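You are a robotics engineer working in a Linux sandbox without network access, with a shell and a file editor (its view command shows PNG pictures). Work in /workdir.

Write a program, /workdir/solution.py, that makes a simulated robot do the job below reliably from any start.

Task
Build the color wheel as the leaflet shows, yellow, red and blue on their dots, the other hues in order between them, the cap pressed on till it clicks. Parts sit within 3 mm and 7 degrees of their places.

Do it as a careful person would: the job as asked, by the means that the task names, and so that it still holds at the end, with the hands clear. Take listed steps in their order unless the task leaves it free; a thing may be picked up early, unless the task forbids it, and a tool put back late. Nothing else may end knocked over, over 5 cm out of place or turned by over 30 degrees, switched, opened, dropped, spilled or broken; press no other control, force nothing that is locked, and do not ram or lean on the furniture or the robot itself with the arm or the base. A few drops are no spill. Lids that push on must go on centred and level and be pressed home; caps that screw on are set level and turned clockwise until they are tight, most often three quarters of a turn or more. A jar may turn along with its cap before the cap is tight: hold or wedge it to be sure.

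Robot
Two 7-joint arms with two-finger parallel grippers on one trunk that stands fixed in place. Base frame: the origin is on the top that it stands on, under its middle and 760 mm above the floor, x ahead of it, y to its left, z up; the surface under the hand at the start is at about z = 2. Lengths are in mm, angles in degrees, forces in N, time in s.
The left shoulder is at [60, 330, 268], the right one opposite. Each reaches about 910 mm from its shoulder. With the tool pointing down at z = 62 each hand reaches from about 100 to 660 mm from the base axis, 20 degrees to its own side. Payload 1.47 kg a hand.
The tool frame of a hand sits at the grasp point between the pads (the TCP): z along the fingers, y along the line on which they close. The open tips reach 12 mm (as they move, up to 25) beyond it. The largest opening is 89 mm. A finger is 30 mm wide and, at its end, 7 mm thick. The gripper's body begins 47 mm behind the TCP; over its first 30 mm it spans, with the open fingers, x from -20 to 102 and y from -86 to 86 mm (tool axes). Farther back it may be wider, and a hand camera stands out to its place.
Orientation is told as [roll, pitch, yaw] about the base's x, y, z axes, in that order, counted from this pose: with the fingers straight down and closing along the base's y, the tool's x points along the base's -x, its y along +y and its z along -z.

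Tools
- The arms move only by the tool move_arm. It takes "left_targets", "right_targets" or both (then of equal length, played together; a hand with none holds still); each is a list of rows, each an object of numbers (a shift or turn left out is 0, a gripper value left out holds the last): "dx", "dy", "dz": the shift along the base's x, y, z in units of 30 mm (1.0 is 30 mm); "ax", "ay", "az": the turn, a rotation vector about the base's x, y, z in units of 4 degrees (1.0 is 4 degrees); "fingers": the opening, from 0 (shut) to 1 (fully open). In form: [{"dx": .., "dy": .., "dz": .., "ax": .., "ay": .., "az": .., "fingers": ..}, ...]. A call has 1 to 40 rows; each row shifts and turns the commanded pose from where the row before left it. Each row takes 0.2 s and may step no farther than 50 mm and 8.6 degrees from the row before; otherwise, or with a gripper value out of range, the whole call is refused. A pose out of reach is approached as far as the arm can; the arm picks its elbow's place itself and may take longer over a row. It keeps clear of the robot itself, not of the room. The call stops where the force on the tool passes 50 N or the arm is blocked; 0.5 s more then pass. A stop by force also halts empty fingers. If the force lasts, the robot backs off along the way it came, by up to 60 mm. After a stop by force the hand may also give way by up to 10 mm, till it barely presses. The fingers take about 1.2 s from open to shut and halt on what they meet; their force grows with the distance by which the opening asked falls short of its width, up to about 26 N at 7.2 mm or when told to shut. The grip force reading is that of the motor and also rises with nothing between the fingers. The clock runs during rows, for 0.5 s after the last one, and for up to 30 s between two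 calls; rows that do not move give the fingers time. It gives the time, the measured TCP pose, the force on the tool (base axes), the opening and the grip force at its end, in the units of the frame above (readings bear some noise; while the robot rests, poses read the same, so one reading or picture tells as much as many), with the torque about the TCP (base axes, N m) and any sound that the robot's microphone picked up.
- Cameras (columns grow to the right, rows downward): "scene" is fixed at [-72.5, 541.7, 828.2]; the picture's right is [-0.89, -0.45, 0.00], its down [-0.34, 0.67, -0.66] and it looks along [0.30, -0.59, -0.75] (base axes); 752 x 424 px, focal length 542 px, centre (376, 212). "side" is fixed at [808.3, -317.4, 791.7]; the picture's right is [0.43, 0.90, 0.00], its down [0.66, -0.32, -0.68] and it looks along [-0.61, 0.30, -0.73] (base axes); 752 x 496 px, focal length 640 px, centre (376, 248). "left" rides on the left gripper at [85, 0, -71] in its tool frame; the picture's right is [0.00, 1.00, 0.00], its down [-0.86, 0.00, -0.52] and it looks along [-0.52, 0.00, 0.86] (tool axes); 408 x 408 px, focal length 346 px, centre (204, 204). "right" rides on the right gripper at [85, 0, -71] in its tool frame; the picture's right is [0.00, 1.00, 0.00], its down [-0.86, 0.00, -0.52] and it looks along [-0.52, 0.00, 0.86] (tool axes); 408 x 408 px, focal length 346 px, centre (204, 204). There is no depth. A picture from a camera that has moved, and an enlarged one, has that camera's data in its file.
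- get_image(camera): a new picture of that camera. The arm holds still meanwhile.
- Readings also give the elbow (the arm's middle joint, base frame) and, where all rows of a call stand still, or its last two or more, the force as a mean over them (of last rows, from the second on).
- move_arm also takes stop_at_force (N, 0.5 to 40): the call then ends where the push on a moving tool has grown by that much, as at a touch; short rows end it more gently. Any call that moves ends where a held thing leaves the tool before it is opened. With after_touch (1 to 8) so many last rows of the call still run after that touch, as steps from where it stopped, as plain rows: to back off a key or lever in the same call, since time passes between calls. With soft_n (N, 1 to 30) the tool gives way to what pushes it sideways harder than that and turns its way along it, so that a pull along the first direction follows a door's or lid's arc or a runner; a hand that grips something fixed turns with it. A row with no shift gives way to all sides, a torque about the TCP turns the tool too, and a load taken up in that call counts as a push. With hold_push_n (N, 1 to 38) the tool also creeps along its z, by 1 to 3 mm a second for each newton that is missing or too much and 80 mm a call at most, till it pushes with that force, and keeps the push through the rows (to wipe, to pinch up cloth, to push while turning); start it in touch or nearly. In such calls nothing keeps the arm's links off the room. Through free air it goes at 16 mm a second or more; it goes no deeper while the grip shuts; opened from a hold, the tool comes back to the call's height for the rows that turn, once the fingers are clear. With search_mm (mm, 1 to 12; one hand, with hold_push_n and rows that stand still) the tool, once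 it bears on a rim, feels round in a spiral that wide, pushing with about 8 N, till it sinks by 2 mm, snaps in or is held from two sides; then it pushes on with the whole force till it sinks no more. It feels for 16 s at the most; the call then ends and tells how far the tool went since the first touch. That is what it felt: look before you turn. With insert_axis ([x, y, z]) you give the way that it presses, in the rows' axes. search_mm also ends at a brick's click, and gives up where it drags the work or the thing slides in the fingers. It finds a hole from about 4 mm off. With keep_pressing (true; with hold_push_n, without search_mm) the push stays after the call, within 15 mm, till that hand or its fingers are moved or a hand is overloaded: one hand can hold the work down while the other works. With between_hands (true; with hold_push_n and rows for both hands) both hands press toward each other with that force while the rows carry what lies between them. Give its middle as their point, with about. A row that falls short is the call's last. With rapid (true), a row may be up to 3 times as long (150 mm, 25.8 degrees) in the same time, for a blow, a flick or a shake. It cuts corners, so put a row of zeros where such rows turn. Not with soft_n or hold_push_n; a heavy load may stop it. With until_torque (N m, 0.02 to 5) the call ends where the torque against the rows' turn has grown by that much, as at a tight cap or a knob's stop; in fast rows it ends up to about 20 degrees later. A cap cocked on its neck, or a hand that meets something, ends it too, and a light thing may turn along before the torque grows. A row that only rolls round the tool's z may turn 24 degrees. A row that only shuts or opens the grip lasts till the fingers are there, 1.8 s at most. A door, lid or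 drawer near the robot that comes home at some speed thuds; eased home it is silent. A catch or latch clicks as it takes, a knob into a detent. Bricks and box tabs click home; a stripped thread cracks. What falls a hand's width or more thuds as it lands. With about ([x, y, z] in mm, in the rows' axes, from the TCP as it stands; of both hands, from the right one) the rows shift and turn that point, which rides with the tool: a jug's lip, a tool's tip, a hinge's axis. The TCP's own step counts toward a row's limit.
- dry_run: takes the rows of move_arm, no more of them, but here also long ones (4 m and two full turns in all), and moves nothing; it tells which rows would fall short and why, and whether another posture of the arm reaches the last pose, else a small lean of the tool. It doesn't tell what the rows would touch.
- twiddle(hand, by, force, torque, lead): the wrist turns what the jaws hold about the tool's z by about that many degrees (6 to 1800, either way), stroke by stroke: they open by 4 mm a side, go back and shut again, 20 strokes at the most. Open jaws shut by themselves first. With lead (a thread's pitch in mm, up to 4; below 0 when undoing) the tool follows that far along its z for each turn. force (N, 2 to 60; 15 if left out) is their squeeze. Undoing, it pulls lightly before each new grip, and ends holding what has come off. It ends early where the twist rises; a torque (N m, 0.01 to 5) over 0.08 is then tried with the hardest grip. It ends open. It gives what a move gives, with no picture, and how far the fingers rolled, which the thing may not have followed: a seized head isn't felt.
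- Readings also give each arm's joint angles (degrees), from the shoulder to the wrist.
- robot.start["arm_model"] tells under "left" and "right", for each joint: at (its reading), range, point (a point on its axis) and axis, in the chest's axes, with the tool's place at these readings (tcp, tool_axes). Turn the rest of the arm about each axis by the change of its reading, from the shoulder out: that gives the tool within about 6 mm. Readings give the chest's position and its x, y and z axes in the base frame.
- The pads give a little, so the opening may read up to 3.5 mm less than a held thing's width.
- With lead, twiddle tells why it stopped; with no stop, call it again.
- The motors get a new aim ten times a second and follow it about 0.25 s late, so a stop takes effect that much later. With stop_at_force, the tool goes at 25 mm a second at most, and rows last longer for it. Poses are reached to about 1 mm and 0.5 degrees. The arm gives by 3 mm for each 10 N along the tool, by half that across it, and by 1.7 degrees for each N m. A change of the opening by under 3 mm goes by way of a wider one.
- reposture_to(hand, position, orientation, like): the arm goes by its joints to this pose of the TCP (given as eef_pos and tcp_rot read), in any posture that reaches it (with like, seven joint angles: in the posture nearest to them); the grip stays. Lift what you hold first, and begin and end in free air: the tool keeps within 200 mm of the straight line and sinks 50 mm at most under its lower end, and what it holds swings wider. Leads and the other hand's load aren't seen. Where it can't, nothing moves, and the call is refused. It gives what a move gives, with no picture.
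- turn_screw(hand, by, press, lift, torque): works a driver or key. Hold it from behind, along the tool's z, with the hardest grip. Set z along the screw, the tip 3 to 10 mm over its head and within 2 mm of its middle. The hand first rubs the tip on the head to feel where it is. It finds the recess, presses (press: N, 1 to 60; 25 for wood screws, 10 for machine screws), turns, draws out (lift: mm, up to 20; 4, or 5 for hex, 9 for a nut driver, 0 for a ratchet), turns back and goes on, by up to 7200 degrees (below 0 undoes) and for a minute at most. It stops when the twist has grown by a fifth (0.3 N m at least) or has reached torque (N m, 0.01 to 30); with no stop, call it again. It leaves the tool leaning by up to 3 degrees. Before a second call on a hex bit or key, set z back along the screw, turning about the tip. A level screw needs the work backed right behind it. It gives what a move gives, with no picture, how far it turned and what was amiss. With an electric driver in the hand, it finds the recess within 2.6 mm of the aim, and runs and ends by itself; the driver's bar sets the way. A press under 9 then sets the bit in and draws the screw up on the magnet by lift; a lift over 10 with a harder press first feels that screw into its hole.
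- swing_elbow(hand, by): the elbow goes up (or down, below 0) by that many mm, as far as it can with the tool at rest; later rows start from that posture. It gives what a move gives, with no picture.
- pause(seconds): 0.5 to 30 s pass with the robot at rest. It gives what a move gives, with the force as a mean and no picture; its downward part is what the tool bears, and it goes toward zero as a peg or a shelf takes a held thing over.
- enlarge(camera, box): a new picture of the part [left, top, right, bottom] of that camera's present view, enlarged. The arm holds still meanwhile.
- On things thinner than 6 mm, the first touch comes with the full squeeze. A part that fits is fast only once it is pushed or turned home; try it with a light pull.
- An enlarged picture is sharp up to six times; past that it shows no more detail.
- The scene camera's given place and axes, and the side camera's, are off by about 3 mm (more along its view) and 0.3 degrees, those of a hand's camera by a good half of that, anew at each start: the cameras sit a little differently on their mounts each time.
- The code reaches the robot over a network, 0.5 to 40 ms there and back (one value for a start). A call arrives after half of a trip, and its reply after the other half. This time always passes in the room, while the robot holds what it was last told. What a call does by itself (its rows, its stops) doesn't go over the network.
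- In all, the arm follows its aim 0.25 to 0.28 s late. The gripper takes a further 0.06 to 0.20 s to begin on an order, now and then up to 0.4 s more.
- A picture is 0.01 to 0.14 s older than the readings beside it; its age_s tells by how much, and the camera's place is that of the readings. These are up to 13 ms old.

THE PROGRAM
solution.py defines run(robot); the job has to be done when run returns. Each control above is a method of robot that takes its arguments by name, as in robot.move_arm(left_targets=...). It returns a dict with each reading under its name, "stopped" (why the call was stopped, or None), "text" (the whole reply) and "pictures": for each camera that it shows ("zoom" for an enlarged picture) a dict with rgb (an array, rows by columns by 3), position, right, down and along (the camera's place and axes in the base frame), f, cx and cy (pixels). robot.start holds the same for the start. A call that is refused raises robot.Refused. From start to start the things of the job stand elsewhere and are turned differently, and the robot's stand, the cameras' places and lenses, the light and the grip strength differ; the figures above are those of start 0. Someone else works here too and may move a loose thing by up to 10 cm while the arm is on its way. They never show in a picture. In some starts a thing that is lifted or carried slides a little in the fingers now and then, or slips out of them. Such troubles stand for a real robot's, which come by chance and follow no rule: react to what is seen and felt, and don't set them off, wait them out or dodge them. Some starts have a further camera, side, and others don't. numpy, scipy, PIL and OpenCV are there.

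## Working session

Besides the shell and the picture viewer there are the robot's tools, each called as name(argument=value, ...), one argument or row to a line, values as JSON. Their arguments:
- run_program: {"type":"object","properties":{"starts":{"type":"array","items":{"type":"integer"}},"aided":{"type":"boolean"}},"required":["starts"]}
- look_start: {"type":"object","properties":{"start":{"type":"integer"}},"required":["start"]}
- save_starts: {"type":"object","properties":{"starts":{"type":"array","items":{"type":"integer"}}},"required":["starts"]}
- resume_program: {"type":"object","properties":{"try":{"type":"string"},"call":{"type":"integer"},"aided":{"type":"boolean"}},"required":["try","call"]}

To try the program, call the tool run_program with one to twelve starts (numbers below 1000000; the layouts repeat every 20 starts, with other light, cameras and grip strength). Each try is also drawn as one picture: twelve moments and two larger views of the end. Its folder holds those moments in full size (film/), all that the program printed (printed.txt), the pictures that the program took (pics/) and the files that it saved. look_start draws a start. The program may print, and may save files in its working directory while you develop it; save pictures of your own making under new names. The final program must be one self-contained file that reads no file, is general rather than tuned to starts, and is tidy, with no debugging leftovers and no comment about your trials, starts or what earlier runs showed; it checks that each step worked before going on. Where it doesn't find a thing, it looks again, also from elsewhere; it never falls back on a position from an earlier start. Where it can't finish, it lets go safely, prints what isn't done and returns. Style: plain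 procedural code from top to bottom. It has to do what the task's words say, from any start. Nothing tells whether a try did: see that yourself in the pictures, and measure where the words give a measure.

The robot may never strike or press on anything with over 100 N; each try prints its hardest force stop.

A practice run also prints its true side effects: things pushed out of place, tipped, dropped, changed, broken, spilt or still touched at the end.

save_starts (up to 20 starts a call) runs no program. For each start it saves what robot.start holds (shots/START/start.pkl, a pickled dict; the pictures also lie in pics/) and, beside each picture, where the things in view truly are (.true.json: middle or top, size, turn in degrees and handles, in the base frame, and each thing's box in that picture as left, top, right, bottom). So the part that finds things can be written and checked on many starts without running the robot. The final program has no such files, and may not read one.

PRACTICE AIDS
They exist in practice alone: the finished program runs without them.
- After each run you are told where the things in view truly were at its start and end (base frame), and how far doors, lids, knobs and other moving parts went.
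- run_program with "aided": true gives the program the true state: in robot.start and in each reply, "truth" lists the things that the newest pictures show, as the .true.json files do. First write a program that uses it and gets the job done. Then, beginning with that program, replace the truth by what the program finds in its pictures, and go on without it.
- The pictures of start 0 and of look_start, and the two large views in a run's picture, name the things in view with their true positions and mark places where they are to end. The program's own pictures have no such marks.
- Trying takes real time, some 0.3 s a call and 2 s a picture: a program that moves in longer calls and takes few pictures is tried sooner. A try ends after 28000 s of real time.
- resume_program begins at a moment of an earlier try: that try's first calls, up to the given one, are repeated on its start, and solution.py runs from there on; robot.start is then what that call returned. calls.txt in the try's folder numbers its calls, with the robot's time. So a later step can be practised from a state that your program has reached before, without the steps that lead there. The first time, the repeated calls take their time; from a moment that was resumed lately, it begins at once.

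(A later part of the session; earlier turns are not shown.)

run_program(
  starts=[0,1,2,4,5,7],
  aided=true,
)

```text
start 0: the program ran to its end; ended at 1179 s after 791 calls; force stops 0; side effects: none; picture: runs/022_start0/film.png
truly, at the start (base frame, mm): color wheel base middle [222.0, -59.0, 34.0], turned 90.0 degrees; yellow tile middle [267.0, 165.0, 23.0], turned -90.0 degrees; amber tile middle [325.0, 110.0, 21.0], turned -98.0 degrees; orange tile middle [209.0, 220.0, 23.0], turned 90.0 degrees; vermilion tile middle [331.0, 318.0, 17.0], turned 115.0 degrees; red tile middle [190.0, 85.0, 23.0], turned -52.0 degrees; magenta tile middle [340.0, 219.0, 21.0], turned 173.0 degrees; violet tile middle [209.0, 275.0, 23.0], turned -90.0 degrees; indigo tile middle [267.0, 220.0, 21.0], turned -98.0 degrees; blue tile middle [325.0, 165.0, 23.0], turned 80.0 degrees; teal tile middle [209.0, 165.0, 21.0], turned -80.0 degrees; green tile middle [266.0, 73.0, 21.0], turned 126.0 degrees; lime tile middle [267.0, 275.0, 21.0], turned 80.0 degrees; yellow center piece middle [265.0, -313.0, 23.0], turned -90.0 degrees; red center piece middle [323.0, -313.0, 23.0], turned -90.0 degrees; blue center piece middle [202.0, -367.0, 23.0], turned 71.0 degrees
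truly, at the end (base frame, mm): color wheel base middle [222.0, -59.0, 34.0], turned 90.0 degrees; yellow tile middle [155.0, -59.0, 30.0], turned 90.0 degrees; amber tile middle [164.0, -25.0, 29.0], turned 60.0 degrees; orange tile middle [188.0, -1.0, 31.0], turned 30.0 degrees; vermilion tile middle [222.0, 8.0, 30.0], turned 1.0 degrees; red tile middle [255.0, 0.0, 32.0], turned -29.0 degrees; magenta tile middle [280.0, -25.0, 31.0], turned -59.0 degrees; violet tile middle [288.0, -58.0, 33.0], turned -90.0 degrees; indigo tile middle [280.0, -91.0, 31.0], turned -120.0 degrees; blue tile middle [256.0, -116.0, 32.0], turned -150.0 degrees; teal tile middle [222.0, -125.0, 30.0], turned -180.0 degrees; green tile middle [189.0, -117.0, 31.0], turned 150.0 degrees; lime tile middle [164.0, -94.0, 29.0], turned 120.0 degrees; yellow center piece middle [192.0, -60.0, 31.0], turned 90.0 degrees; red center piece middle [237.0, -33.0, 32.0], turned -29.0 degrees; blue center piece middle [237.0, -85.0, 32.0], turned -150.0 degrees
The color wheel is built.

start 1: the program ran to its end; ended at 1167 s after 785 calls; force stops 0; side effects: none; picture: runs/022_start1/film.png
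truly, at the start (base frame, mm): color wheel base middle [220.0, -19.0, 34.0], turned 102.0 degrees; yellow tile middle [267.0, 265.0, 23.0], turned -90.0 degrees; amber tile middle [325.0, 210.0, 21.0], turned -98.0 degrees; orange tile middle [209.0, 320.0, 23.0], turned 90.0 degrees; vermilion tile middle [336.0, 414.0, 19.0], turned 46.0 degrees; red tile middle [198.0, 207.0, 23.0], turned -109.0 degrees; magenta tile middle [333.0, 355.0, 21.0], turned -2.0 degrees; violet tile middle [198.0, 416.0, 20.0], turned -42.0 degrees; indigo tile middle [267.0, 320.0, 21.0], turned -98.0 degrees; blue tile middle [325.0, 265.0, 23.0], turned 80.0 degrees; teal tile middle [209.0, 265.0, 21.0], turned -80.0 degrees; green tile middle [264.0, 183.0, 23.0], turned -20.0 degrees; lime tile middle [267.0, 375.0, 21.0], turned 80.0 degrees; yellow center piece middle [265.0, -213.0, 23.0], turned -90.0 degrees; red center piece middle [323.0, -213.0, 23.0], turned -90.0 degrees; blue center piece middle [170.0, -232.0, 21.0], turned -47.0 degrees
truly, at the end (base frame, mm): color wheel base middle [220.0, -20.0, 34.0], turned 102.0 degrees; yellow tile middle [154.0, -34.0, 30.0], turned 102.0 degrees; amber tile middle [156.0, 1.0, 29.0], turned 71.0 degrees; orange tile middle [175.0, 31.0, 31.0], turned 42.0 degrees; vermilion tile middle [206.0, 46.0, 30.0], turned 12.0 degrees; red tile middle [240.0, 45.0, 32.0], turned -18.0 degrees; magenta tile middle [269.0, 26.0, 31.0], turned -48.0 degrees; violet tile middle [285.0, -6.0, 33.0], turned -78.0 degrees; indigo tile middle [283.0, -40.0, 31.0], turned -108.0 degrees; blue tile middle [264.0, -69.0, 32.0], turned -138.0 degrees; teal tile middle [234.0, -85.0, 30.0], turned -168.0 degrees; green tile middle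 [198.0, -83.0, 31.0], turned 162.0 degrees; lime tile middle [170.0, -64.0, 29.0], turned 132.0 degrees; yellow center piece middle [191.0, -26.0, 31.0], turned 102.0 degrees; red center piece middle [229.0, 9.0, 32.0], turned -18.0 degrees; blue center piece middle [240.0, -41.0, 32.0], turned -138.0 degrees
The color wheel is built.

start 2: the program ran to its end; ended at 1458 s after 1005 calls; force stops 0; side effects: none; picture: runs/022_start2/film.png
truly, at the start (base frame, mm): color wheel base middle [225.0, 35.0, 34.0], turned 179.0 degrees; yellow tile middle [267.0, 265.0, 23.0], turned -90.0 degrees; amber tile middle [356.0, 171.0, 18.0], turned 0.0 degrees; orange tile middle [209.0, 320.0, 23.0], turned 90.0 degrees; vermilion tile middle [325.0, 375.0, 21.0], turned -80.0 degrees; red tile middle [209.0, 210.0, 23.0], turned -105.0 degrees; magenta tile middle [325.0, 320.0, 21.0], turned -105.0 degrees; violet tile middle [209.0, 375.0, 23.0], turned -90.0 degrees; indigo tile middle [267.0, 320.0, 21.0], turned -98.0 degrees; blue tile middle [325.0, 265.0, 23.0], turned 80.0 degrees; teal tile middle [209.0, 265.0, 21.0], turned -80.0 degrees; green tile middle [267.0, 210.0, 23.0], turned 90.0 degrees; lime tile middle [267.0, 375.0, 21.0], turned 80.0 degrees; yellow center piece middle [266.0, -147.0, 21.0], turned -91.0 degrees; red center piece middle [315.0, -255.0, 23.0], turned 8.0 degrees; blue center piece middle [181.0, -161.0, 23.0], turned 57.0 degrees
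truly, at the end (base frame, mm): color wheel base middle [224.0, 35.0, 34.0], turned 179.0 degrees; yellow tile middle [223.0, -31.0, 32.0], turned 179.0 degrees; amber tile middle [190.0, -22.0, 30.0], turned 149.0 degrees; orange tile middle [165.0, 2.0, 31.0], turned 119.0 degrees; vermilion tile middle [158.0, 36.0, 29.0], turned 90.0 degrees; red tile middle [166.0, 69.0, 31.0], turned 60.0 degrees; magenta tile middle [191.0, 94.0, 30.0], turned 30.0 degrees; violet tile middle [225.0, 102.0, 32.0], turned -1.0 degrees; indigo tile middle [258.0, 94.0, 31.0], turned -31.0 degrees; blue tile middle [282.0, 68.0, 33.0], turned -61.0 degrees; teal tile middle [291.0, 35.0, 31.0], turned -91.0 degrees; green tile middle [281.0, 1.0, 33.0], turned -121.0 degrees; lime tile middle [257.0, -23.0, 31.0], turned -151.0 degrees; yellow center piece middle [224.0, 6.0, 32.0], turned 179.0 degrees; red center piece middle [198.0, 50.0, 31.0], turned 59.0 degrees; blue center piece middle [250.0, 50.0, 32.0], turned -60.0 degrees
The color wheel is built.

start 4: the program ran to its end; ended at 1265 s after 856 calls; force stops 0; side effects: none; picture: runs/022_start4/film.png
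truly, at the start (base frame, mm): color wheel base middle [266.0, -88.0, 35.0], turned -92.0 degrees; yellow tile middle [267.0, 166.0, 23.0], turned -90.0 degrees; amber tile middle [325.0, 111.0, 21.0], turned -98.0 degrees; orange tile middle [209.0, 221.0, 23.0], turned 90.0 degrees; vermilion tile middle [329.0, 295.0, 21.0], turned -5.0 degrees; red tile middle [216.0, 72.0, 20.0], turned -97.0 degrees; magenta tile middle [325.0, 221.0, 21.0], turned -105.0 degrees; violet tile middle [209.0, 276.0, 23.0], turned -90.0 degrees; indigo tile middle [267.0, 221.0, 21.0], turned -98.0 degrees; blue tile middle [325.0, 165.0, 23.0], turned 80.0 degrees; teal tile middle [209.0, 165.0, 21.0], turned -80.0 degrees; green tile middle [267.0, 111.0, 23.0], turned 90.0 degrees; lime tile middle [267.0, 314.0, 18.0], turned 139.0 degrees; yellow center piece middle [257.0, -354.0, 23.0], turned -88.0 degrees; red center piece middle [320.0, -307.0, 23.0], turned -93.0 degrees; blue center piece middle [191.0, -284.0, 23.0], turned -90.0 degrees
truly, at the end (base frame, mm): color wheel base middle [266.0, -87.0, 35.0], turned -92.0 degrees; yellow tile middle [332.0, -89.0, 33.0], turned -93.0 degrees; amber tile middle [322.0, -123.0, 31.0], turned -121.0 degrees; orange tile middle [297.0, -147.0, 33.0], turned -152.0 degrees; vermilion tile middle [264.0, -155.0, 31.0], turned 178.0 degrees; red tile middle [230.0, -144.0, 33.0], turned 149.0 degrees; magenta tile middle [206.0, -119.0, 31.0], turned 119.0 degrees; violet tile middle [198.0, -85.0, 33.0], turned 88.0 degrees; indigo tile middle [209.0, -52.0, 31.0], turned 58.0 degrees; blue tile middle [234.0, -28.0, 33.0], turned 28.0 degrees; teal tile middle [268.0, -21.0, 31.0], turned -2.0 degrees; green tile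 middle [301.0, -30.0, 33.0], turned -32.0 degrees; lime tile middle [325.0, -55.0, 31.0], turned -62.0 degrees; yellow center piece middle [296.0, -88.0, 33.0], turned -92.0 degrees; red center piece middle [250.0, -113.0, 33.0], turned 148.0 degrees; blue center piece middle [252.0, -61.0, 33.0], turned 28.0 degrees
The color wheel is built.

start 5: the program ran to its end; ended at 1511 s after 1096 calls; force stops 0; side effects: none; picture: runs/022_start5/film.png
truly, at the start (base frame, mm): color wheel base middle [229.0, 39.0, 34.0], turned 171.0 degrees; yellow tile middle [267.0, 265.0, 23.0], turned -90.0 degrees; amber tile middle [317.0, 184.0, 21.0], turned 95.0 degrees; orange tile middle [209.0, 320.0, 23.0], turned 90.0 degrees; vermilion tile middle [325.0, 375.0, 21.0], turned -80.0 degrees; red tile middle [207.0, 173.0, 20.0], turned -13.0 degrees; magenta tile middle [325.0, 320.0, 21.0], turned -105.0 degrees; violet tile middle [209.0, 375.0, 23.0], turned -90.0 degrees; indigo tile middle [267.0, 320.0, 21.0], turned -98.0 degrees; blue tile middle [333.0, 237.0, 23.0], turned -173.0 degrees; teal tile middle [209.0, 265.0, 21.0], turned -80.0 degrees; green tile middle [267.0, 210.0, 23.0], turned 90.0 degrees; lime tile middle [267.0, 375.0, 21.0], turned 80.0 degrees; yellow center piece middle [265.0, -213.0, 23.0], turned -90.0 degrees; red center piece middle [323.0, -213.0, 23.0], turned -90.0 degrees; blue center piece middle [179.0, -197.0, 23.0], turned 28.0 degrees
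truly, at the end (base frame, mm): color wheel base middle [229.0, 40.0, 34.0], turned 171.0 degrees; yellow tile middle [218.0, -26.0, 32.0], turned 172.0 degrees; amber tile middle [187.0, -13.0, 30.0], turned 141.0 degrees; orange tile middle [166.0, 16.0, 31.0], turned 111.0 degrees; vermilion tile middle [163.0, 50.0, 29.0], turned 81.0 degrees; red tile middle [176.0, 81.0, 31.0], turned 51.0 degrees; magenta tile middle [204.0, 102.0, 30.0], turned 21.0 degrees; violet tile middle [239.0, 106.0, 32.0], turned -9.0 degrees; indigo tile middle [270.0, 92.0, 31.0], turned -39.0 degrees; blue tile middle [290.0, 64.0, 33.0], turned -69.0 degrees; teal tile middle [295.0, 30.0, 31.0], turned -99.0 degrees; green tile middle [281.0, -2.0, 33.0], turned -128.0 degrees; lime tile middle [253.0, -23.0, 31.0], turned -159.0 degrees; yellow center piece middle [224.0, 10.0, 32.0], turned 171.0 degrees; red center piece middle [205.0, 59.0, 31.0], turned 51.0 degrees; blue center piece middle [256.0, 51.0, 32.0], turned -68.0 degrees
The color wheel is built.

start 7: the program ran to its end; ended at 623 s after 422 calls; force stops 0; side effects: none; picture: runs/022_start7/film.png
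truly, at the start (base frame, mm): color wheel base middle [243.0, -23.0, 35.0], turned -80.0 degrees; yellow tile middle [267.0, 265.0, 23.0], turned -90.0 degrees; amber tile middle [325.0, 210.0, 21.0], turned -98.0 degrees; orange tile middle [165.0, 330.0, 18.0], turned -89.0 degrees; vermilion tile middle [325.0, 375.0, 21.0], turned -80.0 degrees; red tile middle [167.0, 190.0, 19.0], turned -71.0 degrees; magenta tile middle [325.0, 320.0, 21.0], turned -105.0 degrees; violet tile middle [200.0, 397.0, 23.0], turned -6.0 degrees; indigo tile middle [267.0, 320.0, 21.0], turned -98.0 degrees; blue tile middle [325.0, 265.0, 23.0], turned 80.0 degrees; teal tile middle [209.0, 265.0, 21.0], turned -80.0 degrees; green tile middle [267.0, 210.0, 23.0], turned 90.0 degrees; lime tile middle [267.0, 375.0, 21.0], turned 80.0 degrees; yellow center piece middle [265.0, -213.0, 23.0], turned -90.0 degrees; red center piece middle [323.0, -213.0, 23.0], turned -90.0 degrees; blue center piece middle [182.0, -207.0, 23.0], turned 108.0 degrees
truly, at the end (base frame, mm): color wheel base middle [243.0, -23.0, 35.0], turned -80.0 degrees; yellow tile middle [310.0, -11.0, 33.0], turned -80.0 degrees; amber tile middle [325.0, 210.0, 21.0], turned -98.0 degrees; orange tile middle [165.0, 330.0, 18.0], turned -89.0 degrees; vermilion tile middle [325.0, 375.0, 21.0], turned -80.0 degrees; red tile middle [221.0, -87.0, 33.0], turned 160.0 degrees; magenta tile middle [325.0, 320.0, 21.0], turned -105.0 degrees; violet tile middle [177.0, -35.0, 33.0], turned 100.0 degrees; indigo tile middle [267.0, 320.0, 21.0], turned -98.0 degrees; blue tile middle [201.0, 28.0, 33.0], turned 40.0 degrees; teal tile middle [209.0, 265.0, 21.0], turned -80.0 degrees; green tile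 middle [266.0, 40.0, 33.0], turned -20.0 degrees; lime tile middle [267.0, 375.0, 21.0], turned 80.0 degrees; yellow center piece middle [272.0, -17.0, 33.0], turned -80.0 degrees; red center piece middle [234.0, -51.0, 33.0], turned 160.0 degrees; blue center piece middle [224.0, -1.0, 33.0], turned 40.0 degrees
Stopped: no grip was found for the orange tile.
Not done: orange tile, lime tile, teal tile, indigo tile, magenta tile, vermilion tile, amber tile, collar, pointer, cap.
```

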